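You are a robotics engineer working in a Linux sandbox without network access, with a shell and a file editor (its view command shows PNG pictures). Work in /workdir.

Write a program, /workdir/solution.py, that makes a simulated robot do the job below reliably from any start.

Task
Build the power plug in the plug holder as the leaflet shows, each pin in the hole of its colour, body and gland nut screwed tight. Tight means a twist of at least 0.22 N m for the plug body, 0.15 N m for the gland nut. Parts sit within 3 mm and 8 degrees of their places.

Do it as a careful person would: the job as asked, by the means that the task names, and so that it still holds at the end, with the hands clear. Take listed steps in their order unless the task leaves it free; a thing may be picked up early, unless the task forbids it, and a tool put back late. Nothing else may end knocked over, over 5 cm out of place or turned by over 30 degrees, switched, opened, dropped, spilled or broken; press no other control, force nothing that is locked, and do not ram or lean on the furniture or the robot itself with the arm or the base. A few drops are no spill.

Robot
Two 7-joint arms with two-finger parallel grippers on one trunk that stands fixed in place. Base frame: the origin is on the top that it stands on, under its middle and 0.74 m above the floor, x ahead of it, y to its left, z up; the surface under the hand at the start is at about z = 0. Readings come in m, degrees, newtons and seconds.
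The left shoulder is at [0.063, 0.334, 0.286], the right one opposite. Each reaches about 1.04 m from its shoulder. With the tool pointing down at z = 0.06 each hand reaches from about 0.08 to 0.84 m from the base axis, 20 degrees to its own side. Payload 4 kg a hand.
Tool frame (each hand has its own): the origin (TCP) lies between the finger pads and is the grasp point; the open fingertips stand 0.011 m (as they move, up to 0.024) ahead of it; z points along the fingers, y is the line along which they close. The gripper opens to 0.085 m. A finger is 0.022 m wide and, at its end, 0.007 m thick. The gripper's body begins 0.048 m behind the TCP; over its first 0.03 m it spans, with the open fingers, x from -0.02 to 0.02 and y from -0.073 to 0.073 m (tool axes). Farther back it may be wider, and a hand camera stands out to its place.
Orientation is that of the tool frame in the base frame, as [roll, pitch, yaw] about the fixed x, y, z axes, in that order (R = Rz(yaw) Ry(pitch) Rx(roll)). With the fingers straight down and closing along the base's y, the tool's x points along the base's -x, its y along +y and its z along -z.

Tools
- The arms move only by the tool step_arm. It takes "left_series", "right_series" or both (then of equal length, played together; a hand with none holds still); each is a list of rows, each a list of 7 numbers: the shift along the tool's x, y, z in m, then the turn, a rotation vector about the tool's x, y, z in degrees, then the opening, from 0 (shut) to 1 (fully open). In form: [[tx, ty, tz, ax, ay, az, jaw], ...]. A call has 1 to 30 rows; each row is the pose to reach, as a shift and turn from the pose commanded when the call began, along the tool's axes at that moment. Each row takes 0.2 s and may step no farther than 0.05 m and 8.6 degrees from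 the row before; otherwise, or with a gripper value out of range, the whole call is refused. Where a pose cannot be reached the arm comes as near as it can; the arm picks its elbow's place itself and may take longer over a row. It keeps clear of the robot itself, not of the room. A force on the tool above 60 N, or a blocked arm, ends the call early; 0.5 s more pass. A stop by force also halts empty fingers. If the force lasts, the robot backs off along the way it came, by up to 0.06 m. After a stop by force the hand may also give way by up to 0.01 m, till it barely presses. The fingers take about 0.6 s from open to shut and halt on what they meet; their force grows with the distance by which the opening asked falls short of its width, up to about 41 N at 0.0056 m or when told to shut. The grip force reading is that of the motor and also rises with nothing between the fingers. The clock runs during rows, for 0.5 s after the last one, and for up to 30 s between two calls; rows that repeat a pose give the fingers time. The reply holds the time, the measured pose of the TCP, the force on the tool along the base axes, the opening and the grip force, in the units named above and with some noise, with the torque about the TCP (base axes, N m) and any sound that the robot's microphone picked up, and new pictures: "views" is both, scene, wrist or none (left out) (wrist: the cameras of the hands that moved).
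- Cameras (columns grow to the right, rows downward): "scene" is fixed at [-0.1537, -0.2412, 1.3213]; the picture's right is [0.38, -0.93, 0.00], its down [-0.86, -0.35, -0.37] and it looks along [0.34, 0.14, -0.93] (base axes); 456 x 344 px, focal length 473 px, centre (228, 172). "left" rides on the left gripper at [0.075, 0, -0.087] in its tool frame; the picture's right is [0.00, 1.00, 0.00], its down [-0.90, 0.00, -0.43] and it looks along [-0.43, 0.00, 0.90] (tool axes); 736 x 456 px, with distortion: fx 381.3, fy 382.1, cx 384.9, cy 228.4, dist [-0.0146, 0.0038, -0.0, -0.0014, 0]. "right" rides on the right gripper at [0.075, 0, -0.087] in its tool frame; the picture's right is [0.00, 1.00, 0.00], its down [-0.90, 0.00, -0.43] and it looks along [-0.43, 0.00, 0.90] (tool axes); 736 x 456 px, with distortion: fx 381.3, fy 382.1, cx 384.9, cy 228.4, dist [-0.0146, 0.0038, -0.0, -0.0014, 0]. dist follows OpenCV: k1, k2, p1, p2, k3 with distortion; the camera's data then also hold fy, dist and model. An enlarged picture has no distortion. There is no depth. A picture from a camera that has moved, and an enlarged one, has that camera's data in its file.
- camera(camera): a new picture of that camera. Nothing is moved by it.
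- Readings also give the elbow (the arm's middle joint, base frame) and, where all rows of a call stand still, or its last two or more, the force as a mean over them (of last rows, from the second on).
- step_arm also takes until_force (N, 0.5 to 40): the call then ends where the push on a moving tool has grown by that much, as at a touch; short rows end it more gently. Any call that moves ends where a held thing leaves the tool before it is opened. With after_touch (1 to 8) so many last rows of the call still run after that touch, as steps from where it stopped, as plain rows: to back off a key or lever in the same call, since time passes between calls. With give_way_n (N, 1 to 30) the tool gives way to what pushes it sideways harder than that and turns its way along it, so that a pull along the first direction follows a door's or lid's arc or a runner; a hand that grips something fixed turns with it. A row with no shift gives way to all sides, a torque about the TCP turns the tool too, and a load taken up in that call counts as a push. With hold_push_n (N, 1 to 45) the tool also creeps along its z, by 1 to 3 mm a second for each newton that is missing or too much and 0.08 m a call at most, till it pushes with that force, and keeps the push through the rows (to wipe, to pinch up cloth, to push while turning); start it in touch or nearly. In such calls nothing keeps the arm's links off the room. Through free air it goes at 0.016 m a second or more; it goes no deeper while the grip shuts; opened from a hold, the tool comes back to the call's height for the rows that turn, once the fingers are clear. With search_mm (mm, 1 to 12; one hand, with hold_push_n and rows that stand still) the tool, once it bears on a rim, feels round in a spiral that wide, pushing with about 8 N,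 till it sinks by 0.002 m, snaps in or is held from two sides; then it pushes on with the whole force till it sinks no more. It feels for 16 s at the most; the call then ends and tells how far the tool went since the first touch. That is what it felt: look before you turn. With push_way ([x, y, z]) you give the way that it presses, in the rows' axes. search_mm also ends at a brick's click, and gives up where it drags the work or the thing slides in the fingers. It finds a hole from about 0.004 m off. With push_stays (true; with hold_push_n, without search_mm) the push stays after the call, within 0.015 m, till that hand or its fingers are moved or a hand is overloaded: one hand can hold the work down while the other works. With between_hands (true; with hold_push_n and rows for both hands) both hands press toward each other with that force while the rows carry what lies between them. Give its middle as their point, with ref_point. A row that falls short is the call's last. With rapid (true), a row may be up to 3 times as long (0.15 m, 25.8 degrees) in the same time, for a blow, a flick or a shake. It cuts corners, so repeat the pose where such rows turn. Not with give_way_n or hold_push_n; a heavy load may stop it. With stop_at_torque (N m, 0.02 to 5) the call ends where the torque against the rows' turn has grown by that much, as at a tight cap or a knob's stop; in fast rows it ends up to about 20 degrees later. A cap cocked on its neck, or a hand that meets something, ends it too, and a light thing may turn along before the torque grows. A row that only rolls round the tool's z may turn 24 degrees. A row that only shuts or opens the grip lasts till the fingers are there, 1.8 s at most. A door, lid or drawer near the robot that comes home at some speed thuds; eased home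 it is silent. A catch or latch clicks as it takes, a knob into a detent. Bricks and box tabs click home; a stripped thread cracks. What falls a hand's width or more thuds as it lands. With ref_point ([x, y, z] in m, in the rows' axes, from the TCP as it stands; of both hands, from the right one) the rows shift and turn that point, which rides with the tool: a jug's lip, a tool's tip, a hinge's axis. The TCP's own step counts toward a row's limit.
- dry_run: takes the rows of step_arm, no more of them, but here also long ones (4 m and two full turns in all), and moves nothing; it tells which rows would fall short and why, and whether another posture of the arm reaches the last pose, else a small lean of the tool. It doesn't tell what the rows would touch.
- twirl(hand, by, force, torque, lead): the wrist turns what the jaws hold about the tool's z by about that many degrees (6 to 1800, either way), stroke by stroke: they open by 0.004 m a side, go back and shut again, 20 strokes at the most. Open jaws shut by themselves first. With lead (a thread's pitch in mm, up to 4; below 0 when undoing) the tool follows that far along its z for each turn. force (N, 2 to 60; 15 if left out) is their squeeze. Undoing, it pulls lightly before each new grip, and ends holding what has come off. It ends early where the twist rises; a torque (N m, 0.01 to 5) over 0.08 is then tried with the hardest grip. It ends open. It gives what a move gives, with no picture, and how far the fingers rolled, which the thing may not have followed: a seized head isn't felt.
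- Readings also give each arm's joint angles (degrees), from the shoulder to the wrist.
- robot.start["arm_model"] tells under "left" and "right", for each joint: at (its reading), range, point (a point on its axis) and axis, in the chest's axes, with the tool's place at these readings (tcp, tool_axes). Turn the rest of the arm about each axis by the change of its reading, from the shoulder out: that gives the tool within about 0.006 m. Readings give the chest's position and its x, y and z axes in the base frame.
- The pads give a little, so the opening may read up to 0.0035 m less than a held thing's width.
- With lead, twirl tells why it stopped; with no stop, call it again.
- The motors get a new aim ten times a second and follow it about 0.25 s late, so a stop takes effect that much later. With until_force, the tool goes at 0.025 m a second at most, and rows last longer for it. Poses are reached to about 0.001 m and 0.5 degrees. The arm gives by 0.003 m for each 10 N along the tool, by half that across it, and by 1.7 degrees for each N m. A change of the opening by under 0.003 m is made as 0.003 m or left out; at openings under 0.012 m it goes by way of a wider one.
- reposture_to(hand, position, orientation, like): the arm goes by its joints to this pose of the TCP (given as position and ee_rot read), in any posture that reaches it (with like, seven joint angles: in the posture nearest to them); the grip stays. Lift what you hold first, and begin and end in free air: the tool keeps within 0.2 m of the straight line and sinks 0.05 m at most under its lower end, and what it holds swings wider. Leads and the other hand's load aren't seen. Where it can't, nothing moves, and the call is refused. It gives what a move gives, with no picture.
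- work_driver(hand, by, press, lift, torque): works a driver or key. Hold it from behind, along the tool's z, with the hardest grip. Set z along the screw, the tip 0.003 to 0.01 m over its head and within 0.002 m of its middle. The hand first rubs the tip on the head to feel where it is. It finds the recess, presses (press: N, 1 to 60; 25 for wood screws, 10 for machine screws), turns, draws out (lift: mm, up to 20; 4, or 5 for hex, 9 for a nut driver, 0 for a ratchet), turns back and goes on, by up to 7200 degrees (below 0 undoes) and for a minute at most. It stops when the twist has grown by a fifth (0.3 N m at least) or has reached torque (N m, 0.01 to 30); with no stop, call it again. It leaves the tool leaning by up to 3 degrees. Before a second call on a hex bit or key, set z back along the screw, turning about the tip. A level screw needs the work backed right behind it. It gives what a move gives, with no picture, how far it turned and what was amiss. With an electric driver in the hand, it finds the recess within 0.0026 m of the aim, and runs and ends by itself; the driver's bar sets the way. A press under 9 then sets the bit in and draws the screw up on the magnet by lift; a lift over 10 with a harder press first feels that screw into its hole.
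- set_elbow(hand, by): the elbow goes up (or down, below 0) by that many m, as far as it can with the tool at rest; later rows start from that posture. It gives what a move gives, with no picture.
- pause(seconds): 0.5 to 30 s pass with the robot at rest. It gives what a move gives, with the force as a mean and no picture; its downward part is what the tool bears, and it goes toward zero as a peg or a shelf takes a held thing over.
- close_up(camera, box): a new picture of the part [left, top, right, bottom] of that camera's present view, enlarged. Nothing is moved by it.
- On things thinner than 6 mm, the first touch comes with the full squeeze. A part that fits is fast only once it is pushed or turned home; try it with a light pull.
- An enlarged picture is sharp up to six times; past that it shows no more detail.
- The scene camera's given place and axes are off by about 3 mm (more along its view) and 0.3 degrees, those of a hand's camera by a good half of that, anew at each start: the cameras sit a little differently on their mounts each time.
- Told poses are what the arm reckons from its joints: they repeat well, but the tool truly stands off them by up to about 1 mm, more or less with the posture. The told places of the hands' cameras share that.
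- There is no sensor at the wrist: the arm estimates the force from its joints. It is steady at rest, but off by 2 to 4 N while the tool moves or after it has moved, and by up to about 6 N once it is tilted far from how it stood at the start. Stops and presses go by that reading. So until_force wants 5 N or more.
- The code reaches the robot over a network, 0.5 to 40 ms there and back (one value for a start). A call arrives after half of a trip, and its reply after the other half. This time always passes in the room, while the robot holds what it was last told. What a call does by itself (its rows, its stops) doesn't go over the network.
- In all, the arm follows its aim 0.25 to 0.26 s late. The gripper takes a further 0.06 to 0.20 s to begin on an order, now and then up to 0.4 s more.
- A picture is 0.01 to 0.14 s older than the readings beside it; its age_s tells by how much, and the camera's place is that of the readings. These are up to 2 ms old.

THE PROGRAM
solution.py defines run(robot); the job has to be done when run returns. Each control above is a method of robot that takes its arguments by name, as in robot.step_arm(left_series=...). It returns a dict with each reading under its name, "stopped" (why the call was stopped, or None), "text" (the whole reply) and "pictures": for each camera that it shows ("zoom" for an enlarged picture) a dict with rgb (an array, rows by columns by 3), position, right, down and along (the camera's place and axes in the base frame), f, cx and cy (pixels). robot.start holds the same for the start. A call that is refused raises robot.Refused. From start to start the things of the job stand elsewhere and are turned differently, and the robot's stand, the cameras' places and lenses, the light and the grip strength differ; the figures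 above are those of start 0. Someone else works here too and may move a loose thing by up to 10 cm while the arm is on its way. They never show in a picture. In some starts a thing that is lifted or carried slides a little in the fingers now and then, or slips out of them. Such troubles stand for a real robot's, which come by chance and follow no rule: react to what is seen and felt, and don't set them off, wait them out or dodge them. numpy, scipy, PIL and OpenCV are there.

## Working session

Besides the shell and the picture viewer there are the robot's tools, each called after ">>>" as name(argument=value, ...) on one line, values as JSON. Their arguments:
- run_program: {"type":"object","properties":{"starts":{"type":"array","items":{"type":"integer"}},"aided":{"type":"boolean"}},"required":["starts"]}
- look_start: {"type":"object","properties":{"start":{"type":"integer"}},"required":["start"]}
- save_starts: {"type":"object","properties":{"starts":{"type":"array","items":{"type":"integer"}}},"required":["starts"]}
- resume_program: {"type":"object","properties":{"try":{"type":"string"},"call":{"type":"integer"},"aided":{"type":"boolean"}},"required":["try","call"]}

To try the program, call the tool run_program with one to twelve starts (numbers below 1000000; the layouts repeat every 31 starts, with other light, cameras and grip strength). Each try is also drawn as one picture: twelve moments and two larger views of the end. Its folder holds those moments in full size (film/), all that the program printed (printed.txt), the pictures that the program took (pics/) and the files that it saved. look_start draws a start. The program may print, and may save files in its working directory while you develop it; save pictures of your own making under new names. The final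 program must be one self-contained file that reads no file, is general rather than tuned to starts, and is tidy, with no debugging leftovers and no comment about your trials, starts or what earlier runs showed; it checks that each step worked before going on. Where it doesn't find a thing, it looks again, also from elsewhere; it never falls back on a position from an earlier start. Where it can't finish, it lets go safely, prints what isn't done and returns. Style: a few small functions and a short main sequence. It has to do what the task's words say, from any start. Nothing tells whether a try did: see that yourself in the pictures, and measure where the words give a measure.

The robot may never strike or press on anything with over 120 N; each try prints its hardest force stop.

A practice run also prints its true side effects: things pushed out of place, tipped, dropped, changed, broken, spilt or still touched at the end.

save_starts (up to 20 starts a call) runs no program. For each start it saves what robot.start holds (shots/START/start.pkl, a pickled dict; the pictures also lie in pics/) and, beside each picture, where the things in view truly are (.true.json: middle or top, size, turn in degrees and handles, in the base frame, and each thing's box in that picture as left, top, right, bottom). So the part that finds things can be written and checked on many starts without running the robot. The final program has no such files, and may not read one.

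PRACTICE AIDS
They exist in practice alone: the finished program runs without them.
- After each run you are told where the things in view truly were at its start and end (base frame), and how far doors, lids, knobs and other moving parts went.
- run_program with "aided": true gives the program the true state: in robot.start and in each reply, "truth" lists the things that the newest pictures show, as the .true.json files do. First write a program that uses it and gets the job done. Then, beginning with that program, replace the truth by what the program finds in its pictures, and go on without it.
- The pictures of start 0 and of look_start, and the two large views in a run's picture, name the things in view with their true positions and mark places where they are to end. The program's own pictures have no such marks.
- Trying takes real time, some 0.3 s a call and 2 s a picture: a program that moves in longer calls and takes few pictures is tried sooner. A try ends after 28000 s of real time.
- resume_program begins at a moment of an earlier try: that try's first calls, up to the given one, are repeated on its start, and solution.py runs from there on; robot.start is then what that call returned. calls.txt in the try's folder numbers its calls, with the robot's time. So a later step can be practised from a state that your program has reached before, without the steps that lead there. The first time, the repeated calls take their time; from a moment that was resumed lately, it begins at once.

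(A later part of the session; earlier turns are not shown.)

```bash
cd /workdir; cat src/6_hand.py
```

```text
# ---------------------------------------------------------------- a hand

@dataclass
class Way:
    """Tool poses in a straight run, the last of which a hand can travel to in the given posture."""
    hand: "Hand"
    poses: np.ndarray
    posture: np.ndarray
    cost: float


class Hand:
    CAMERA = frame((0.075, 0, -0.0873)) @ turn("zy", [90, -25.47])
    PARKED = np.radians([48, -27, -43, 49, 72, 108, -31])  # drawn back above its own base

    def __init__(self, robot, side, bench):
        self.robot, self.side, self.bench, self.reply = robot, side, bench, robot.start
        self.arm = Arm(robot.start["arm_model"][side], np.array(robot.start["chest position"]))
        bench.feet.append(self.arm.base)
        self.lens = Camera(robot.start["pictures"][side], np.eye(4))
        self.aim, self.jaw = self.pose, Fingers.OPEN
        self.mount, self.mount_score = self.CAMERA, 0.3
        self.other = self.way = self.held = self.grasp = None
        self.parked = self.still = False
        self.barred, self.unreached = [], []  # tool poses and postures that are not to be planned again
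        self.chance = np.random.default_rng(0)

    pose = property(lambda self: frame(self.reading("position")) @ turn("xyz", self.reading("ee_rot")))
    posture = property(lambda self: np.radians(self.reading("joint angles")))
    opening = property(lambda self: self.reading("opening"))
    fingers = property(lambda self: [(Fingers(self.opening), self.pose)])

    def reading(self, name):
        return self.reply[f"{self.side}_{name}"]

    def astray(self):
        return np.linalg.norm((self.pose - self.aim)[:3, 3])

    # ------------------------------------------------------------ clearance

    def balls(self, posture):
        """Balls that cover the whole arm."""
        *links, tools = self.arm.links(posture[None])
        return np.vstack([self.arm.column, *(link[0] for link in links), carry_balls(tools[0], Fingers(0.085).balls()[-16:])])

    def gaps(self, postures, balls, other, ignore=()):
        """The arm's distances from the other arm, from itself and from the room; and the tool's from the room."""
        upper, fore, wrist, tools = self.arm.links(postures)
        tool, arm = carry_balls(tools, balls), np.concatenate([upper[:, 2:], fore, wrist], 1)
        front = np.concatenate([wrist, tool], 1)
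        own = np.minimum(ball_gap(front, self.arm.column), ball_gap(front[:, 2:], upper))
        apart = ball_gap(np.concatenate([arm, tool], 1), other) - 0.02
        return np.c_[apart, own, self.bench.gap(arm)], self.bench.gap(tool, ignore)

    def ways(self, runs, openings, ignore=()):
        """The best way along each run of tool poses, or None where the arm can't follow it or has no room."""
        runs, ways = np.asarray(runs), [None] * len(runs)
        if not ways:
            return ways
        balls = np.vstack([Fingers(opening).balls() for opening in openings])
        roomy = self.bench.gap(carry_balls(runs, balls), ignore).min((1, 2)) > 0
        for pose in self.barred:
            roomy &= np.abs(runs[:, 0] - pose).max((1, 2)) > 0.05
        which = np.repeat(np.flatnonzero(roomy), 5)
        if not len(which):
            return ways
        postures, costs = self.arm.guesses(runs[roomy, 0], 5), np.zeros(len(which))
        other = self.other.balls(self.PARKED)
        for step in range(runs.shape[1]):
            postures, good = self.arm.solve(runs[which, step], postures)
            arm, tool = self.gaps(postures, balls, other, ignore)
            tight = np.c_[arm, tool + np.where(balls[:, 3] < 0.01, 0.01, 0)].min(1)
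            slack = np.minimum(postures - self.arm.low, self.arm.high - postures).min(1)
            costs = np.maximum(costs, 2 * np.maximum(1 - tight / 0.02, 0) + np.maximum(1 - slack / 0.15, 0))
            for posture in self.unreached:
                good &= np.abs(postures - posture)[:, :4].max(1) > 0.3
            good &= (arm[:, 0] > -0.012) & (arm[:, 1:].min(1) > 0.002)
            which, postures, costs = which[good], postures[good], costs[good]
            if not len(which):
                return ways
        costs += 0.5 * np.abs(postures[:, 2]) + 0.04 * np.abs(postures - self.posture).sum(1)
        for best in np.argsort(-costs):
            ways[which[best]] = Way(self, runs[which[best]], postures[best], costs[best])
        return ways

    def loaded(self):
        """Balls that cover the hand and what it holds, in the tool frame."""
        load = carry(inv(self.grasp), self.held.shape.hull[::3]) if self.held else np.zeros((0, 3))
        return np.vstack([Fingers(self.opening).balls(), np.insert(load, 3, 0.003, axis=1)])

    def clearances(self, postures):
        return np.hstack(self.gaps(postures, self.loaded(), self.other.balls(self.other.posture), [self.held]))

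    def keeps_clear(self, postures, margin):
        """Whether all of the arm keeps the margin on the path, or near its ends only gains room."""
        gaps = self.clearances(postures)
        leaving, arriving = np.maximum.accumulate(gaps), np.maximum.accumulate(gaps[::-1])[::-1]
        return (gaps > np.minimum(margin, np.minimum(leaving, arriving) - 0.003)).all()

    def glide(self, way):
        """Tool poses that lead to the way over whatever stands between; a held part stays as low as it can. Or None."""
        postures, balls = np.linspace(self.posture, way.posture, 41), self.loaded()
        tools = self.arm.forward(postures)[2]
        tools[[0, -1]] = self.aim, way.poses[-1]
        detour = self.bench.detour(tools[:, :2, 3], self.held) if self.held else 0
        for bend, margin in itertools.product((1, 0.5, 0) if self.held else [0], (0.02, 0.006)):
            path = tools.copy()
            path[:, :2, 3] += bend * detour
            run = np.cumsum([0, *np.linalg.norm(np.diff(path[:, :2, 3], axis=0), axis=1)])
            heights, left = path[:, 2, 3], np.arange(len(path))
            heights[1:-1] = 0 if self.held else np.linspace(*heights[[0, -1]], len(path))[1:-1]
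            while len(left) and heights.max() < 0.6:
                left = left[self.bench.gap(carry_balls(path[left], balls), [self.held]).min(1) < margin]
                heights[left] += 0.008
            heights[:] = np.max(heights - 1.2 * np.abs(run - run[:, None]), 1)
            solved, good = self.arm.solve(path, postures)
            if not len(left) and good.all() and np.abs(np.diff(solved, axis=0)).max() < 0.5 and self.keeps_clear(solved, 0.005):
                return [*path, way.poses[-1]]
        return None

    def route(self, goal):
        """Postures that lead clear of everything from here to the goal."""
        ends = np.array([self.posture, goal])
        raised = [self.arm.solve(lift(height) @ self.arm.forward(ends)[2], ends)[0] for height in (0.06, 0.14, 0.25)]
        middles = np.vstack([np.linspace(*ends, 3), np.c_[ends[:, 0], 2 * [self.PARKED[1:]]]])
        scatter = middles + np.linspace(0, 0.7, 70)[:, None, None] * self.chance.normal(size=(70, 5, 7))
        vias = np.clip(np.vstack([*raised, *scatter]), self.arm.low + 0.1, self.arm.high - 0.1)
        vias = vias[self.arm.forward(vias)[2][:, 2, 3] > 0.16]
        room = self.clearances(vias).min(1)
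        for margin in (0.025, 0.008, 0):
            nodes = np.vstack([ends, vias[room > margin + 0.01]])
            chain = shortest_chain(nodes * [3, 3, 2, 2, 1, 1, 0.5], lambda leg: self.keeps_clear(between(*nodes[leg], 0.04), margin))
            if chain:
                return nodes[chain]
        self.unreached.append(goal)
        raise Trouble(f"no clear route for the {self.side} arm")

    # ------------------------------------------------------------ moving

    def call(self, tool, **arguments):
        try:
            self.reply = getattr(self.robot, tool)(**arguments)
        except self.robot.Refused as refusal:
            raise Refusal(f"{tool} was refused: {refusal}") from None
        stopped, self.still = self.reply["stopped"], tool == "pause"
        if stopped:
            self.aim = self.pose
        if self.held and not self.held.fills(self.opening):
            part, self.held = self.held, None
            part.slip(self.pose[:3, 3])
            raise Trouble(f"the {part.name} slipped out of the fingers")
        return stopped

    def step(self, poses, **options):
        rows = [[*change[:3, 3], *rotvec(change), self.jaw / Fingers.OPEN] for change in inv(self.aim) @ poses]
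        self.aim = poses[-1]
        return self.call("step_arm", views="none", **{f"{self.side}_series": rows}, **options)

    def move(self, *goals, step=0.04, rest=0, **options):
        """Go straight from goal to goal, and rest for so many rows. Tells whether the tool got there."""
        poses = np.array([*paced(np.array([self.aim, *goals]), step), *rest * goals[-1:]])
        for leg in np.array_split(poses, 1 + len(poses) // 23):
            if self.step(leg, **options) or self.astray() > 0.008:
                self.aim = self.pose
                return False
        return True

    def feel_in(self, width):
        """Feel round so many mm wide, bearing down lightly, till the held part sinks into its place."""
        self.step(np.array(2 * [self.aim]), hold_push_n=10, search_mm=width, push_way=(-self.aim[2, :3]).tolist())
        self.aim = self.pose

    def grip(self, opening):
        if self.jaw != min(opening, Fingers.OPEN):
            self.jaw = min(opening, Fingers.OPEN)
            self.move(self.aim, rest=1)

    def let_go(self, opening):
        self.held = None
        self.grip(opening)

    def repose(self, posture, tool):
        """Go to the tool pose by the joints, or else along the path that the tool would take. Tells whether it got there."""
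        angles = Rotation.from_matrix(tool[:3, :3]).as_euler("xyz", degrees=True)
        try:
            stopped = self.call("reposture_to", hand=self.side, position=tool[:3, 3].tolist(), orientation=angles.tolist(),
                                like=np.degrees(posture).tolist())
        except Refusal:
            return self.move(*self.arm.forward(between(self.posture, posture, 0.05))[2][1:-1], tool, step=0.025)
        self.aim = self.pose if stopped else tool
        return not stopped

    def follow(self, corners, goal=None):
        """Go through the postures, in stages so short that the tool keeps to that path."""
        stages = np.vstack([np.linspace(a, b, 2 + int(np.abs(b - a)[:6].max() / 0.9))[1:] for a, b in itertools.pairwise(corners)])
        tools = self.arm.forward(stages)[2]
        if goal is not None:
            tools[-1] = goal
        if not all(map(self.repose, stages, tools)):
            raise Trouble(f"the {self.side} arm was stopped on its way")

    def park(self):
        if not self.parked:
            self.follow(self.route(self.PARKED))
            self.parked = True

    def travel(self, way):
        """Go to the outer end of the way. A way that can't be reached is not planned again."""
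        self.other.park()
        if not self.held:
            self.grip(Fingers.OPEN)
        path = None if self.parked else self.glide(way)
        self.parked, self.way = False, way
        try:
            if not (path and self.move(*path, step=0.025 if self.held else 0.045)):
                self.follow(self.route(way.posture), way.poses[-1])
        except Trouble:
            self.barred.append(way.poses[0])
            raise

    # ------------------------------------------------------------ looking

    def camera(self, tool):
        return self.lens.but(pose=tool @ self.mount)

    def settle(self):
        """Come to rest, and reckon from the measured pose if the aim has strayed from it."""
        if not self.still:
            self.call("pause", seconds=0.5)
        if self.astray() > 0.0015:
            self.aim = self.pose

    def glance(self):
        """The whole picture of the hand's camera. With the fingers open, it also tells how the camera sits."""
        self.settle()
        view = View(self.robot.camera(camera=self.side)["pictures"][self.side], self.CAMERA)
        if self.opening > Fingers.OPEN - 0.001:
            score, motion = fit(view, [(Bare(Fingers(Fingers.OPEN)), np.eye(4))], view.pose, [1.5, 1.5, 2, 0.12, 0.12, 0.12])
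            if score > self.mount_score:
                self.mount, self.mount_score = inv(motion) @ self.CAMERA, score
        return view.but(pose=self.pose @ self.mount)

    def look(self, shape, pose, margin=0.008):
        """An enlarged picture of a shape."""
        self.settle()
        camera = self.camera(self.pose)
        pixels, margin = camera.pixels(carry(pose, shape.hull)), 1000 * margin / camera.pixel_size(pose[:3, 3])
        corner = np.clip(pixels.min(0) - margin, 0, camera.size - 40)
        box = np.r_[corner, np.clip(pixels.max(0) + margin, corner + 40, camera.size)].astype(int).tolist()
        return View(self.robot.close_up(camera=self.side, box=box)["pictures"]["zoom"], camera.pose)
```

```bash
cd /workdir; sed -n 1,330p src/7_job.py
```

```text
# ---------------------------------------------------------------- the plug

@dataclass(eq=False)
class Part(Thing):
    """A part of the plug. Heights are above its own bottom."""
    width: float  # between the fingers
    hold: float  # how far down the fingers take it
    base: Thing  # what it goes onto
    seat: np.ndarray  # its pose on the base
    clear: float  # how far down there is room for the fingers once it is seated
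    slack: float  # so far above its seat it has surely entered
    spins: int = 0  # in how many turns it fits; 0 for any
    thread: tuple = None  # lead (mm), travel and twist
    last_seen = None
    misses = 0
    fell = verified = cramped = upset = on_plug = tight = False

    is_pin = property(lambda self: isinstance(self.shape, Pin))
    lying = property(lambda self: 45 < tilt(self.pose) < 135)
    on_mat = property(lambda self: carry(self.pose, self.shape.hull)[:, 2].min() < 0.004)
    loose = property(lambda self: self.width + (0.008 if self.cramped else 0.016))
    place = property(lambda self: self.base.pose @ self.seat @ lift(-self.thread[1] if self.tight else 0))

    def fills(self, opening):
        return 0.4 * self.width < opening < self.width + 0.005

    def misturn(self, spin):
        """By how much a spin about its axis is off the nearest one that makes no difference."""
        return wrap(spin, 360 / self.spins) if self.spins else 0

    def lose(self, point):
        self.pose, self.last_seen, self.fell, self.verified, self.on_plug = None, point, True, False, False

    def slip(self, point):
        """The part left the fingers at the point. It may have dropped into its place, or a pin back into the rack."""
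        there, back = (np.linalg.norm((pose[:3, 3] - point)[:2]) for pose in (self.place, self.pose))
        if there < 0.04:
            self.pose, self.on_plug, self.fell = self.place, True, True
        elif back > 0.1 or not self.is_pin:
            self.lose(point)

    def doubt(self, pose):
        """How far the loose part may be off the pose, in mm and degrees along its own axes."""
        if 45 < tilt(pose) < 135:
            return [1, 5, 5, 8, 4, 0.01] if abs(pose[2, 1]) < 0.7 else [5, 1, 5, 4, 8, 0.01]
        return [5, 5, 1, *2 * [3 if self.fell else 0.3], 8 if self.spins else 0.01]

    def grasps(self, lean):
        """Tool poses with that lean that take the part as it lies."""
        if self.lying:
            spots = carry(self.pose, [(0, 0, z) for z in ((0.076, 0.048, 0.03, 0.012) if self.is_pin else [self.hold + 0.005])])
            spots[:, 2] = np.maximum(spots[:, 2] - 0.008, 0.001)
            spots, yaws = map(frame, spots), np.degrees(np.arctan2(self.pose[1, 2], self.pose[0, 2])) + np.array([0, 180])
        else:
            upright = self.pose @ lift(self.hold)
            spots = [upright if tilt(self.pose) < 90 else self.pose @ lift(min(0.016, self.shape.height - 0.003)) @ turn("x", 180)]
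            yaws = [yaw for yaw in range(0, 360, 15) if self.shape is not CARRIER or abs(wrap(yaw, 180)) <= 45]
        corner = frame((-0.007 * np.sign(lean), 0.0268 * (self.shape is RING), -Fingers(self.width).tip))
        return [spot @ lift(0.004 * abs(np.sin(np.radians(lean)))) @ pointing(yaw, lean) @ corner for spot in spots for yaw in yaws]

    def lowest(self, grasp):
        """The height of the fingertips' lowest corner on the part."""
        return carry(grasp, [(x, 0, Fingers(self.width).tip) for x in (-0.01, 0.01)])[:, 2].min()

    def seatable(self, grasp):
        return abs(lean_of(grasp)) < 65 and self.clear - self.lowest(grasp) < self.slack - 0.001


def plug(holder):
    """The parts in the leaflet's order."""
    shell = Part("shell", SHELL, "red", 0.0587, 0.032, holder, lift(0.010), 0.024, 0.003, spins=1)
    carrier = Part("carrier", CARRIER, "light", 0.0449, 0.021, shell, lift(0.044), 0.018, 0.009, spins=1)
    pins = [Part(f"{colour} pin", shape, "any", 0.0108, shape.height - 0.017, carrier,
                 frame(np.r_[hole, 50.5] / 1000) @ lift(-shape.height), shape.height + 0.002, 0.038)
            for colour, hole, shape in zip(PIN_COLOURS, HOLES, [EARTH_PIN] + 4 * [PIN])]
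    body = Part("body", BODY, "light", 0.0583, 0.023, shell, lift(0.061), 0, 0.003, thread=(3, 0.006, 0.45))
    return [shell, carrier, *pins,
            Part("retainer", RETAINER, "yellow", 0.0484, 0.0025, carrier, lift(0.032), -0.01, 0.005, spins=5),
            Part("ring", RING, "yellow", 0.005, 0.003, shell, lift(0.047), 0.05, 0.055),
            body,
            Part("cage", CAGE, "light", 0.0275, 0.018, body, lift(0.064), 0.013, 0.009),
            Part("grommet", GROMMET, "black", 0.0268, 0.017, body, lift(0.072), 0.014, 0.009),
            Part("nut", NUT, "red", 0.0449, 0.012, body, lift(0.0745), 0, 0.003, thread=(2.5, 0.0065, 0.35))]


def lean_of(tool):
    return np.degrees(np.arctan2(-tool[2, 0], -tool[2, 2]))


def yaw_of(tool):
    return np.degrees(np.arctan2(-tool[0, 1], tool[1, 1]))


def awkwardness(lean):
    return 0.03 * abs(lean) + 0.01 * max(lean, 0)


def cheapest(ways):
    return min(filter(None, ways), key=lambda way: way.cost, default=None)


def hooked(bearing):
    """The pose of a ring, on its seat, that hangs on the shell's neck with its high side at the bearing."""
    return turn("z", bearing) @ frame((-0.0013, 0, 0.012)) @ turn("y", -14) @ lift(-0.004)


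def stripes(view, cage):
    """How strongly the near wall of the cage is striped towards its top."""
    eye = carry(inv(cage), view.eye)
    angles = np.arctan2(eye[1], eye[0]) + np.linspace(-1, 1, 60)
    band = np.c_[0.014 * np.cos(angles), 0.014 * np.sin(angles), 0.0195 + 0 * angles]
    return np.abs(np.diff(sample(view.rgb, view.pixels(carry(cage, band))).mean(1))).sum()


def tinted(view, part, hiding):
    """The share of the part's edges beside which the picture shows its colour."""
    pixels = view.pixels(visible_edges(view, [(part.shape, part.pose)], hiding)[:, 0])
    return sample(cv2.dilate(view.masks[part.colour], np.ones((9, 9))), pixels).mean()


def keyed_by_colour(view, carrier):
    """The carrier's pose, turned by so many holes that their colours agree."""
    costs = colour_costs(view, carry(carrier, np.array([circle(6.3, 30, *hole)[:, 0] for hole in HOLES]) / 1000))
    return carrier @ turn("z", 72 * np.argmin([np.trace(np.roll(costs, -step, 0)) for step in range(5)]))


# ---------------------------------------------------------------- the job

class Job:
    VIEWPOINTS = [(0.28, -0.26, 180), (0.08, -0.14, 0), (0.28, 0.26, 180), (0.08, 0.14, 0), (0.16, 0.42, -120),
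                  (0.3, 0, 180), (0.3, 0.42, -120), (0.16, -0.42, 120), (0.2, 0.1, 90), (0.2, -0.1, -90)]
    LEANS = (0, -15, 15, -30, 30, -45, 45, -60, 60)

    def __init__(self, robot):
        self.holder, self.rack = Thing("holder", HOLDER, "light"), Thing("rack", RACK, "light")
        self.parts, self.stack = plug(self.holder), [self.holder]
        self.bench = Bench([self.holder, self.rack, *self.parts])
        left, right = self.hands = [Hand(robot, side, self.bench) for side in ("left", "right")]
        left.other, right.other = right, left

    pieces = property(lambda self: [(thing.shape, thing.pose) for thing in self.stack])
    top = property(lambda self: max(thing.pose[2, 3] + thing.shape.height for thing in self.stack))

    def reach(self, runs, openings, ignore=(), extra=0):
        """Bring whichever hand does it best to any of the runs, each of which may cost extra. Gives the way."""
        ways = []
        for hand in self.hands:
            for way, cost in zip(hand.ways(runs, openings, ignore), np.broadcast_to(extra, len(runs))):
                if way:
                    way.cost += cost + 0.4 * hand.parked
                    ways.append(way)
        if not ways:
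            raise Trouble("neither hand has room there")
        way = cheapest(ways)
        way.hand.travel(way)
        return way

    # ------------------------------------------------------------ finding

    def aim_camera(self, point, yaw, distance=0.5, leans=(-25, 0)):
        """Bring a hand's camera to look at the point, if possible with that yaw and the first lean."""
        turns, leans = np.array(list(itertools.product(range(-180, 180, 20), leans))).T
        back = frame(-carry(Hand.CAMERA, (0, 0, distance)))
        runs = [[frame(point) @ pointing(yaw + angle, lean) @ back] for angle, lean in zip(turns, leans)]
        return self.reach(runs, [Fingers.OPEN], extra=0.015 * np.abs(turns) + 0.04 * np.abs(leans - leans[0])).hand

    def search(self, things, viewpoints, first=1):
        """Look down from one viewpoint after another, the first few at least, till all things are found. Gives the views."""
        views = []
        for count, (x, y, yaw) in enumerate(viewpoints, 1):
            try:
                views.append(self.aim_camera((x, y, 0), yaw).glance())
                self.bench.note(views[-1])
            except Trouble as trouble:
                print(f"No look at [{x:.2f}, {y:.2f}]: {trouble}.")
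            for thing in things * (count >= first):
                if thing.pose is None:
                    thing.pose = find(thing, views, self.bench, least=0.6 - 0.03 * (count - first))
            if all(thing.pose is not None for thing in things):
                break
        self.bench.chart()
        return views

    def survey(self):
        """Find all things, the holder's mark, and which pin stands where in the rack."""
        for hand in self.hands:
            x, y, z = hand.aim[:3, 3]
            hand.move(frame((x - 0.1, np.clip(y, -0.36, 0.36), z + 0.1), hand.aim[:3, :3]))
            hand.glance()
        loose = sorted((part for part in self.parts if not part.is_pin), key=lambda part: -part.shape.height)
        things = [self.holder, self.rack, *loose]
        views = self.search(things, self.VIEWPOINTS, first=5)
        for thing in things:
            if thing.pose is None:
                raise Trouble(f"the {thing.name} can't be found")
        sides, mark = [self.holder.pose, self.holder.pose @ turn("z", 180)], circle(3, 10, x=43.3)[:, 0] / 1000
        self.holder.pose = max(sides, key=lambda pose: sum(sample(view.masks["yellow"], view.pixels(carry(pose, mark))).sum() for view in views))
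        self.read_rack()

    def read_rack(self):
        for yaw in (180, 0, 90):
            hand = self.aim_camera(self.rack.centre + [0, 0, 0.04], heading(self.rack.pose) + yaw, 0.28, leans=[0])
            view = hand.look(RACK, self.rack.pose @ lift(0.03), margin=0.03)
            pieces = [(RACK, self.rack.pose), *((PIN, self.rack.pose @ socket) for socket in SOCKETS)]
            score, motion = fit(view, pieces, self.rack.pose, [4, 4, 1, 0.2, 0.2, 3], hand.fingers)
            if score > 0.3:
                self.rack.pose = motion @ self.rack.pose
                poses = [self.rack.pose @ socket for socket in SOCKETS]
                fronts = [0.0053 * (view.eye - pose[:3, 3]) / np.linalg.norm((view.eye - pose[:3, 3])[:2]) * [1, 1, 0] for pose in poses]
                sleeves = [carry(pose, np.linspace((0, 0, 0.069), (0, 0, 0.079), 9)) + front for pose, front in zip(poses, fronts)]
                pins = [part for part in self.parts if part.is_pin]
                for socket, colour in zip(*linear_sum_assignment(colour_costs(view, np.array(sleeves)))):
                    pins[colour].pose = poses[socket]
                return
        raise Trouble("the pins don't show in the rack")

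    def sight(self, hand, part, afresh):
        """Measure a loose part closely; afresh, also which way round it is. Tells whether it is there."""
        shape, anyhow = part.shape, afresh and part.fell
        view = hand.look(shape, part.pose, margin=0.025 if anyhow else 0.012)
        hiding = hand.fingers + [(RACK, self.rack.pose)] + self.pieces * (not part.on_mat)
        fits = [measure(view, shape, [pose], part.doubt(pose), hiding) for pose in (tumbles(part) if anyhow else [part.pose])]
        if afresh and part.spins:
            ways_up = {round(tilt(pose) / 90): pose for _, pose in sorted(fits, key=lambda result: result[0])}
            fits = [measure(view, shape, likely_spins(view, shape, pose, hiding), [1, 1, 1, 0.3, 0.3, 4], hiding) for pose in ways_up.values()]
        score, pose = best(fits)
        if score < (0.32 if anyhow else 0.25) or part.on_mat and match(view, part, pose)[0] < 0.3:
            return False
        if shape is CARRIER and tilt(pose) < 45:
            pose = keyed_by_colour(view, pose)
        if shape is CAGE:
            pose = max(pose, flipped(shape, pose), key=lambda pose: stripes(view, pose))
        part.pose, part.verified = pose, True
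        return True

    def sight_stack(self, hand, hiding=()):
        """Measure the holder with all that is in it."""
        view = hand.look(HOLDER, self.holder.pose @ np.diag([0.8, 0.8, self.top / HOLDER.height, 1]), margin=0.004)
        score, motion = fit(view, self.pieces, self.holder.pose, [3, 3, 1, 0.2, 0.2, 2], [*hand.fingers, *hiding])
        if score < 0.25:
            hand.barred.append(hand.way.poses[0])
            raise Trouble("the plug doesn't show in the holder")
        for thing in self.stack:
            thing.pose = motion @ thing.pose
        return view, motion

    def sight_held(self, hand, part):
        """Measure how the part sits in the fingers, where it may have slid or swung."""
        pose = hand.pose @ inv(hand.grasp)
        view, hiding = hand.look(part.shape, pose, margin=0.012), hand.fingers + self.pieces
        pivot = frame(carry(hand.pose, (0, 0, Fingers(part.width).tip - 0.008)), hand.pose[:3, :3])
        fits = []
        for slide, swing in ((0, 0), (0.004, 0), (0.008, 0), *((0.002, swing) for swing in (-0.16, -0.1, -0.05, 0.05, 0.1, 0.16))):
            start, doubt = lift(-slide) @ nudge([0, 0, 0, 0, swing, 0], pivot) @ pose, 2 if slide else 1
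            score, motion = fit(view, [(part.shape, start)], pivot, doubt * np.array([1.5, 0.5, 1.5, 0.3, 2, 2 if part.spins else 0.3]), hiding)
            fits.append((score - 0.05 * doubt, motion @ start))
        score, pose = best(fits)
        if score < 0.2:
            raise Trouble(f"the {part.name} doesn't show in the fingers")
        hand.grasp = inv(pose) @ hand.pose
        return pose

    # ------------------------------------------------------------ planning

    def rise(self, part, grasp):
        """How far above its seat the part is clear of the plug, and the fingers are clear of the seated part."""
        return 0.012 + max(self.top - part.place[2, 3], part.shape.height - part.lowest(grasp))

    def placings(self, hand, part, grasps):
        """For each grasp, the best way to seat the part: from beside the plug, where the camera sees both, over it and down."""
        spins = [turn("z", angle) for angle in range(0, 360, 360 // part.spins if part.spins else 15)]
        top, runs = np.r_[self.holder.pose[:2, 3], self.top], []
        for grasp in grasps:
            column, row = np.int32(hand.lens.size * [0.52, 0.27])
            if silhouette(hand.camera(grasp), part.shape, np.eye(4))[:row + 20, column].any():
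                column *= 0.45
            for spin in spins:
                seated = part.place @ spin @ grasp
                above = lift(self.rise(part, grasp)) @ seated
                aside = top - hand.camera(above).at_height((column, row), self.top)
                runs.append([lift(max(0, part.clear - part.lowest(grasp))) @ seated, above, frame(aside / 2) @ above, frame(aside) @ above])
        ways = hand.ways(runs, [part.width, Fingers.OPEN], [*self.stack, part])
        return [cheapest(ways[start:start + len(spins)]) for start in range(0, len(ways), len(spins))]

    def settings(self, hand, part, grasp):
        """The best way to set the part down where both hands have room for it: upright if the grasp allows it."""
        spots = self.bench.GRID[::4, ::4]
        spots = spots[(self.bench.room(spots, [part]) > 0.06) & (spots[..., 0] > 0.1)]
        far = sum(np.abs(np.linalg.norm(spots - each.arm.base, axis=1) - 0.42) for each in (hand, *self.hands))
        for pose in [np.eye(4)] * (not part.is_pin) + [laid(part.shape), laid(part.shape) @ turn("z", 180)]:
            tool = pose @ turn("z", -yaw_of(grasp)) @ grasp
            later = [pointing(0, np.copysign(45, -pose[0, 2] * np.cos(np.radians(yaw_of(tool)))))] * int(tilt(pose) > 45)
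            runs = [[frame(spot) @ turn("z", yaw) @ tool for tool in (*(frame(tool[:3, 3]) @ turn("z", yaw_of(tool)) @ each for each in later), lift(0.002) @ tool, lift(0.03) @ tool)]
                    for spot in spots[np.argsort(far)[:12]] for yaw in range(0, 360, 30)]
            way = abs(lean_of(tool)) < 65 and cheapest(hand.ways(runs, [part.width, part.loose], [part]))
            if way:
                way.cost += 6 * (tilt(pose) > 45)
                return way
        return None

    def pickings(self, hand, part, lean):
        """The ways to take the part with that lean, the best first."""
        top, runs = carry(part.pose, part.shape.hull)[:, 2].max(), []
        for tool in part.grasps(lean):
            near = lift(top + 0.02 - carry(tool, (0, 0, Fingers(part.width).tip))[2]) @ tool
            for roll in (0, -15, 15, -30, 30) if part.cramped and part.lying and not part.is_pin else [0]:
                runs.append(part.pose @ turn("z", roll) @ inv(part.pose) @ [tool, lift(0.015) @ tool, near, near @ lift(-0.07)])
        ignore = [part] if part.on_mat else [part, *self.stack]
        return sorted(filter(None, hand.ways(runs, [part.width, part.loose], ignore)), key=lambda way: way.cost)

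    def plan(self, part):
        """The best way to take the part so that it can be seated, or else so that it can be set down in a better place."""
        plans, ways = [], []
        for lean, hand in itertools.product(self.LEANS, self.hands):
            if plans and min(cost for cost, _ in plans) < awkwardness(lean) + 1.2 and not part.lying:
                break
            picks = self.pickings(hand, part, lean)[:None if part.spins or part.lying else 2]
            ways += [(way.cost + awkwardness(lean), way) for way in picks[:1]]
            picks = [way for way in picks if part.seatable(inv(part.pose) @ way.poses[0]) and not (part.spins and part.lying)]
            for pick, placing in zip(picks, self.placings(hand, part, [inv(part.pose) @ way.poses[0] for way in picks])):
                if placing:
                    cost = pick.cost + placing.cost + 0.2 * hand.parked + awkwardness(lean) / 2 + awkwardness(lean_of(placing.poses[0]))
                    plans.append((cost + 0.1 * np.abs(placing.posture - pick.posture).max() * (part.spins == 1), pick))
        for cost, pick in ways if not plans else ():
            setting = self.settings(pick.hand, part, inv(part.pose) @ pick.poses[0])
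            if setting:
                plans.append((cost + setting.cost, pick))
        return min(plans, key=lambda plan: plan[0], default=(0, None))[1]
```

```bash
cd /workdir; sed -n 331,600p src/7_job.py
```

```text
    # ------------------------------------------------------------ handling

    def dismiss(self, part):
        """The part is not where it was thought to be."""
        if not part.verified:
            part.mistaken += (part.centre,)
        part.lose(part.centre)

    def find_again(self, part):
        """Look for a lost part, first where it was last seen. If it shows only vaguely, push that into the open."""
        views = self.search([part], [(*part.last_seen[:2], 180), (*part.last_seen[:2], 0), *self.VIEWPOINTS])
        if part.pose is None:
            part.mistaken = ()
            part.pose = find(part, views, self.bench, least=0.15)
            if part.pose is not None:
                self.shove(part)
            raise Trouble(f"the {part.name} can't be found")

    def shove(self, part):
        """Push a part along the mat to where there is room to take it, with the fingers shut."""
        lanes = [(frame(part.centre * [1, 1, 0]) @ turn("z", bearing), length) for bearing in range(0, 360, 15) for length in (0.06, 0.11, 0.17)]
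        goals = np.array([carry(lane, (length, 0, 0)) for lane, length in lanes])
        tools = [(frame((0, side, 0.002 + abs(lean) / 5000)) @ pointing(yaw, lean) @ lift(-Fingers(0).tip), 50 * abs(side) + awkwardness(lean))
                 for side in (0, -0.007, 0.007) for yaw in range(0, 360, 90) for lean in (0, -12, 12, -45, 45)]
        runs, costs = [], []
        bulk = Fingers(0).balls()[Fingers(0).balls()[:, 3] > 0.01]
        for (lane, length), room, inland in zip(lanes, self.bench.room(goals, [part]), self.bench.room(goals, self.bench.things)):
            back = carry(inv(lane) @ part.pose, part.shape.hull)[:, 0].min() - 0.025
            track = lane @ [*(frame((x, 0, 0)) for x in np.linspace(length - 0.03, back, 6)), frame((back, 0, 0.04)), frame((back, 0, 0.1))]
            for tool, cost in tools if inland > 0.03 else ():
                if (part.gap(carry_balls(track[-3:] @ tool, bulk)[..., :3]) > bulk[:, 3] + 0.004).all():
                    runs.append(track @ tool)
                    costs.append(cost + 10 * length - 70 * min(room, 0.09))
        self.dismiss(part)
        way = self.reach(runs, [0], extra=costs)
        hand, (end, *_, start, _, _) = way.hand, way.poses
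        hand.grip(0)
        if hand.move(start, until_force=10, step=0.005) and hand.move(end, until_force=10, step=0.005):
            part.last_seen = end[:3, 3]
        hand.move(hand.aim @ lift(-0.08), step=0.02)

    def pick(self, part):
        """Look at the part from far and from near. If it lies as planned, take it."""
        way, planned = self.plan(part), part.pose
        if not way and not part.cramped:
            part.cramped = True
            return None
        if not way:
            try:
                there = self.sight(self.aim_camera(part.centre, 180, 0.25), part, True)
            except Trouble:
                there = False
            return self.shove(part) if there else self.dismiss(part)
        hand, (tool, _, near, _) = way.hand, way.poses
        hand.travel(way)
        for afresh in (True, False):
            if not afresh:
                hand.move(near)
            if not self.sight(hand, part, afresh):
                return self.dismiss(part)
            spin = heading(inv(planned) @ part.pose)
            part.pose = part.pose @ turn("z", -spin if part.lying else part.misturn(spin) - spin)
            change = inv(planned) @ part.pose
            if np.linalg.norm(change[:3, 3]) > 0.006 or np.linalg.norm(rotvec(change)) > 8:
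                return None
        tool, near = part.pose @ inv(planned) @ [tool, near]
        hand.jaw = part.loose
        hand.move(near, rest=2)
        hand.move(tool, until_force=10, step=0.005)
        if np.linalg.norm((hand.pose - tool)[:3, 3]) < 0.003:
            hand.grip(0)
            if part.fills(hand.opening):
                hand.held, hand.grasp, part.upset, part.misses = part, inv(part.pose) @ hand.pose, part.lying, 0
            else:
                hand.grip(part.loose)
        hand.move(near, step=0.02)
        if not hand.held:
            hand.barred.append(way.poses[0])
            raise Trouble(f"the fingers missed the {part.name}")

    def put(self, hand, part):
        """Put the held part on the plug; if this grasp won't do for that, set it down to take it anew."""
        fit_for_it = part.seatable(hand.grasp) and not (part.spins and part.upset)
        placing = fit_for_it and self.placings(hand, part, [hand.grasp])[0]
        part.misses += 1
        if placing and not (part.misses > 3 and self.settings(hand, part, hand.grasp)):
            hand.travel(placing)
            self.insert(hand, part)
        else:
            self.set_down(hand, part)

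    def insert(self, hand, part):
        """Measure the held part and its place, lower it in, and let go if it has entered."""
        held = self.sight_held(hand, part)
        view, _ = self.sight_stack(hand, [(part.shape, held)])
        hiding = [piece for piece in self.pieces if piece[1] is not part.base.pose] + hand.fingers + [(part.shape, held)]
        score, pose = measure(view, part.base.shape, [part.base.pose], [0.5, 0.5, 0.2, 0.05, 0.05, 2], hiding)
        place = (pose if score > 0.3 else part.base.pose) @ part.seat
        spin = heading(inv(place) @ held)
        seated = place @ turn("z", spin - part.misturn(spin)) @ hand.grasp
        above = lift(self.rise(part, hand.grasp)) @ seated
        hand.move(above, step=0.02)
        hand.move(lift(max(-0.003, part.clear - part.lowest(hand.grasp))) @ seated, until_force=10, step=0.004)
        if (hand.pose - seated)[2, 3] > part.slack:
            hand.feel_in(3 if part.misses < 3 else 5)
        if (hand.pose - seated)[2, 3] < part.slack:
            hand.let_go(part.loose)
            part.pose, part.on_plug, hand.jaw = place, True, Fingers.OPEN
        hand.move(above, step=0.02)
        if hand.held:
            raise Trouble(f"the {part.name} didn't go in")

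    def set_down(self, hand, part):
        way = self.settings(hand, part, hand.grasp)
        if not way:
            raise Trouble(f"there is no room to set the {part.name} down")
        hand.travel(way)
        self.lay(hand, part)

    def lay(self, hand, part):
        """Lower the held part till it rests, let go and rise."""
        down = lift(-carry(hand.aim @ inv(hand.grasp), part.shape.hull)[:, 2].min()) @ hand.aim
        hand.move(lift(-0.003) @ down, until_force=8, step=0.003)
        hand.let_go(part.loose)
        part.pose = down @ inv(hand.grasp)
        hand.move(lift(0.08) @ hand.aim, step=0.02)

    def over_plug(self, part, runs, openings=(Fingers.OPEN,), extra=0):
        """Bring a hand over the part on the plug along the best of the runs. Gives the hand, and the run as measured from there."""
        way = self.reach(runs, openings, [*self.stack, part], extra)
        motion = self.sight_stack(way.hand, [(part.shape, part.pose)])[1]
        part.pose = motion @ part.pose
        return way.hand, motion @ way.poses

    def check(self, part):
        """Measure the part on the plug, from another side after each miss. Tells whether it sits in its place."""
        swing = 90 * (part.misses > 1)
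        yaws, yaw = np.arange(0, 360, 15), next(yaw_of(hand.aim) for hand in self.hands if not hand.parked)
        spot = frame((*self.holder.pose[:2, 3], max(self.top, part.place[2, 3] + part.shape.height) + 0.04))
        hand, _ = self.over_plug(part, [[spot @ pointing(yaw + angle, 0)] for angle in yaws], extra=0.02 * np.maximum(swing - np.abs(wrap(yaws)), 0))
        view = hand.look(part.shape, part.place @ lift(0.005), margin=0.012)
        if part.shape is RING:
            poses, spread = [part.place @ hooked(bearing) for bearing in range(0, 360, 45)], [0.7, 0.7, 2, 4, 4, 0.01]
        else:
            poses, spread = [part.place @ lift(height) for height in (0.008, 0.018)], [1, 1, 3, 1, 1, 3 if part.spins else 0.01]
        hiding = hand.fingers + self.pieces
        seated, raised = (measure(view, part.shape, some, spread, hiding) for some in ([part.place], poses))
        score, part.pose = best([(seated[0] + 0.03, seated[1]), raised])
        if score < (0.25 if part.shape is CAGE else 0.38) or part.fell and tinted(view, part, hiding) < 0.7:
            part.lose(part.place[:3, 3])
            raise Trouble(f"the {part.name} doesn't show on the plug")
        change = inv(part.place) @ part.pose
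        return abs(change[2, 3]) < 0.0025 and tilt(change) < 4

    def unhook(self, ring):
        """Stroke the low side of a ring that hangs on the shell's neck upwards, so that it comes level and drops."""
        low = np.degrees(np.arctan2(ring.pose[1, 2], ring.pose[0, 2]))
        half, tip = Fingers.OPEN / 2, Fingers(Fingers.OPEN).tip
        path = [(0.025, 0.002), (0.033, 0.002), (half, 0.002), (half, 0.08)]
        sides, yaws = np.array(list(itertools.product(range(-30, 31, 10), (-90, 90)))).T
        runs = [[frame(ring.place[:3, 3]) @ turn("z", low + side) @ frame((radius - half, 0, height + tip)) @ pointing(yaw, 0)
                 for radius, height in path] for side, yaw in zip(sides, yaws)]
        hand, (pressed, near, beside, above) = self.over_plug(ring, runs, extra=np.abs(sides) / 5)
        if hand.move(beside, until_force=10, step=0.005):
            hand.move(near, step=0.005)
            hand.move(pressed, until_force=10, step=0.001)
            touching = frame((pressed - near)[:3, 3] / 16) @ hand.aim
            hand.move(touching, lift(0.012) @ touching, step=0.001)
            hand.move(lift(0.012) @ beside, step=0.004)
        hand.move(above)

    def press_home(self, ring):
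        """Press the ring down onto the shoulder with both fingertips. Tells whether it got there."""
        opening = 0.0545
        home = frame(ring.place[:3, 3]) @ lift(RING.height + Fingers(opening).tip)
        runs = [[home @ lift(height) @ pointing(yaw, 0) for height in (0, 0.07)] for yaw in range(0, 360, 15)]
        hand, (home, above) = self.over_plug(ring, runs, [opening, Fingers.OPEN])
        hand.grip(opening)
        hand.move(lift(-0.003) @ home, until_force=10, step=0.004)
        there = (hand.pose - home)[2, 3] < 0.002
        hand.move(above, step=0.02)
        return there

    def screw(self, part):
        """Turn the part home, in short strokes so that the hand's camera stays clear."""
        lead, _, twist = part.thread
        grip = frame(part.pose[:3, 3]) @ lift(part.hold + Fingers(part.width).tip)
        yaws, strokes = np.array(list(itertools.product(range(0, 360, 15), (75, 50, 30)))).T
        runs = [[*(grip @ pointing(yaw - angle, 0) for angle in (stroke + 15, stroke / 2, -10, 0)),
                 lift(part.shape.height + 0.01) @ grip @ pointing(yaw, 0)] for yaw, stroke in zip(yaws, strokes)]
        hand, (end, *_, start, above) = self.over_plug(part, runs, [part.width, part.loose], extra=150 / strokes)
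        stroke = round(rotvec(inv(start) @ end)[2]) - 15
        hand.jaw = part.loose
        hand.move(start, until_force=10, step=0.005)
        for _ in range(1800 // stroke):
            stopped = hand.call("twirl", hand=hand.side, by=stroke, force=20, torque=twist, lead=lead)
            hand.aim, part.tight = hand.pose, "rose to the torque" in (stopped or "")
            hand.move(frame((*start[:2, 3], hand.pose[2, 3]), start[:3, :3]))
            if part.tight:
                break
        hand.jaw = Fingers.OPEN
        hand.move(above)

    def finish(self, part):
        """Look at a part that is on the plug and do what it still needs. Tells whether it needed nothing."""
        seated = self.check(part)
        if part.shape is RING and tilt(part.pose) < 11:
            part.misses += 1
            if self.press_home(part):
                part.pose = part.place
                return True
        elif seated and (part.tight or not part.thread):
            return True
        elif seated:
            self.screw(part)
        elif part.shape is RING:
            self.unhook(part)
        elif part.tight:
            raise Trouble(f"the {part.name} is tight but not home")
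        else:
            part.on_plug = False
            raise Trouble(f"the {part.name} doesn't sit in its place")
        return False

    def build_in(self, part):
        """Take whichever step the part needs next, till it is in its place."""
        troubles = []
        for hand in self.hands:
            hand.barred, hand.unreached = [], []
        for _ in range(40):
            try:
                hand = next((hand for hand in self.hands if hand.held), None)
                if hand:
                    self.put(hand, part)
                elif part.pose is None:
                    self.find_again(part)
                elif not part.on_plug:
                    self.pick(part)
                elif self.finish(part):
                    return self.stack.append(part)
            except Trouble as trouble:
                if troubles.count(str(trouble)) > 5:
                    raise
                troubles.append(str(trouble))
                print(f"Trying again: {trouble}.")
        raise Trouble(f"the {part.name} could not be built in")

    def withdraw(self):
        """Put down what is still held, in a good place or else just below, and draw the arms back."""
        for hand, step in itertools.product(self.hands, (self.set_down, self.lay, None)):
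            try:
                if not step:
                    hand.park()
                elif hand.held:
                    step(hand, hand.held)
            except Trouble as trouble:
                print(f"While the {hand.side} hand withdrew: {trouble}.")


def run(robot):
    job = Job(robot)
    try:
        job.survey()
        for part in job.parts:
            job.build_in(part)
    except Trouble as trouble:
        print(f"Not done: {', '.join(part.name for part in job.parts if part not in job.stack)}, because {trouble}.")
    job.withdraw()
```

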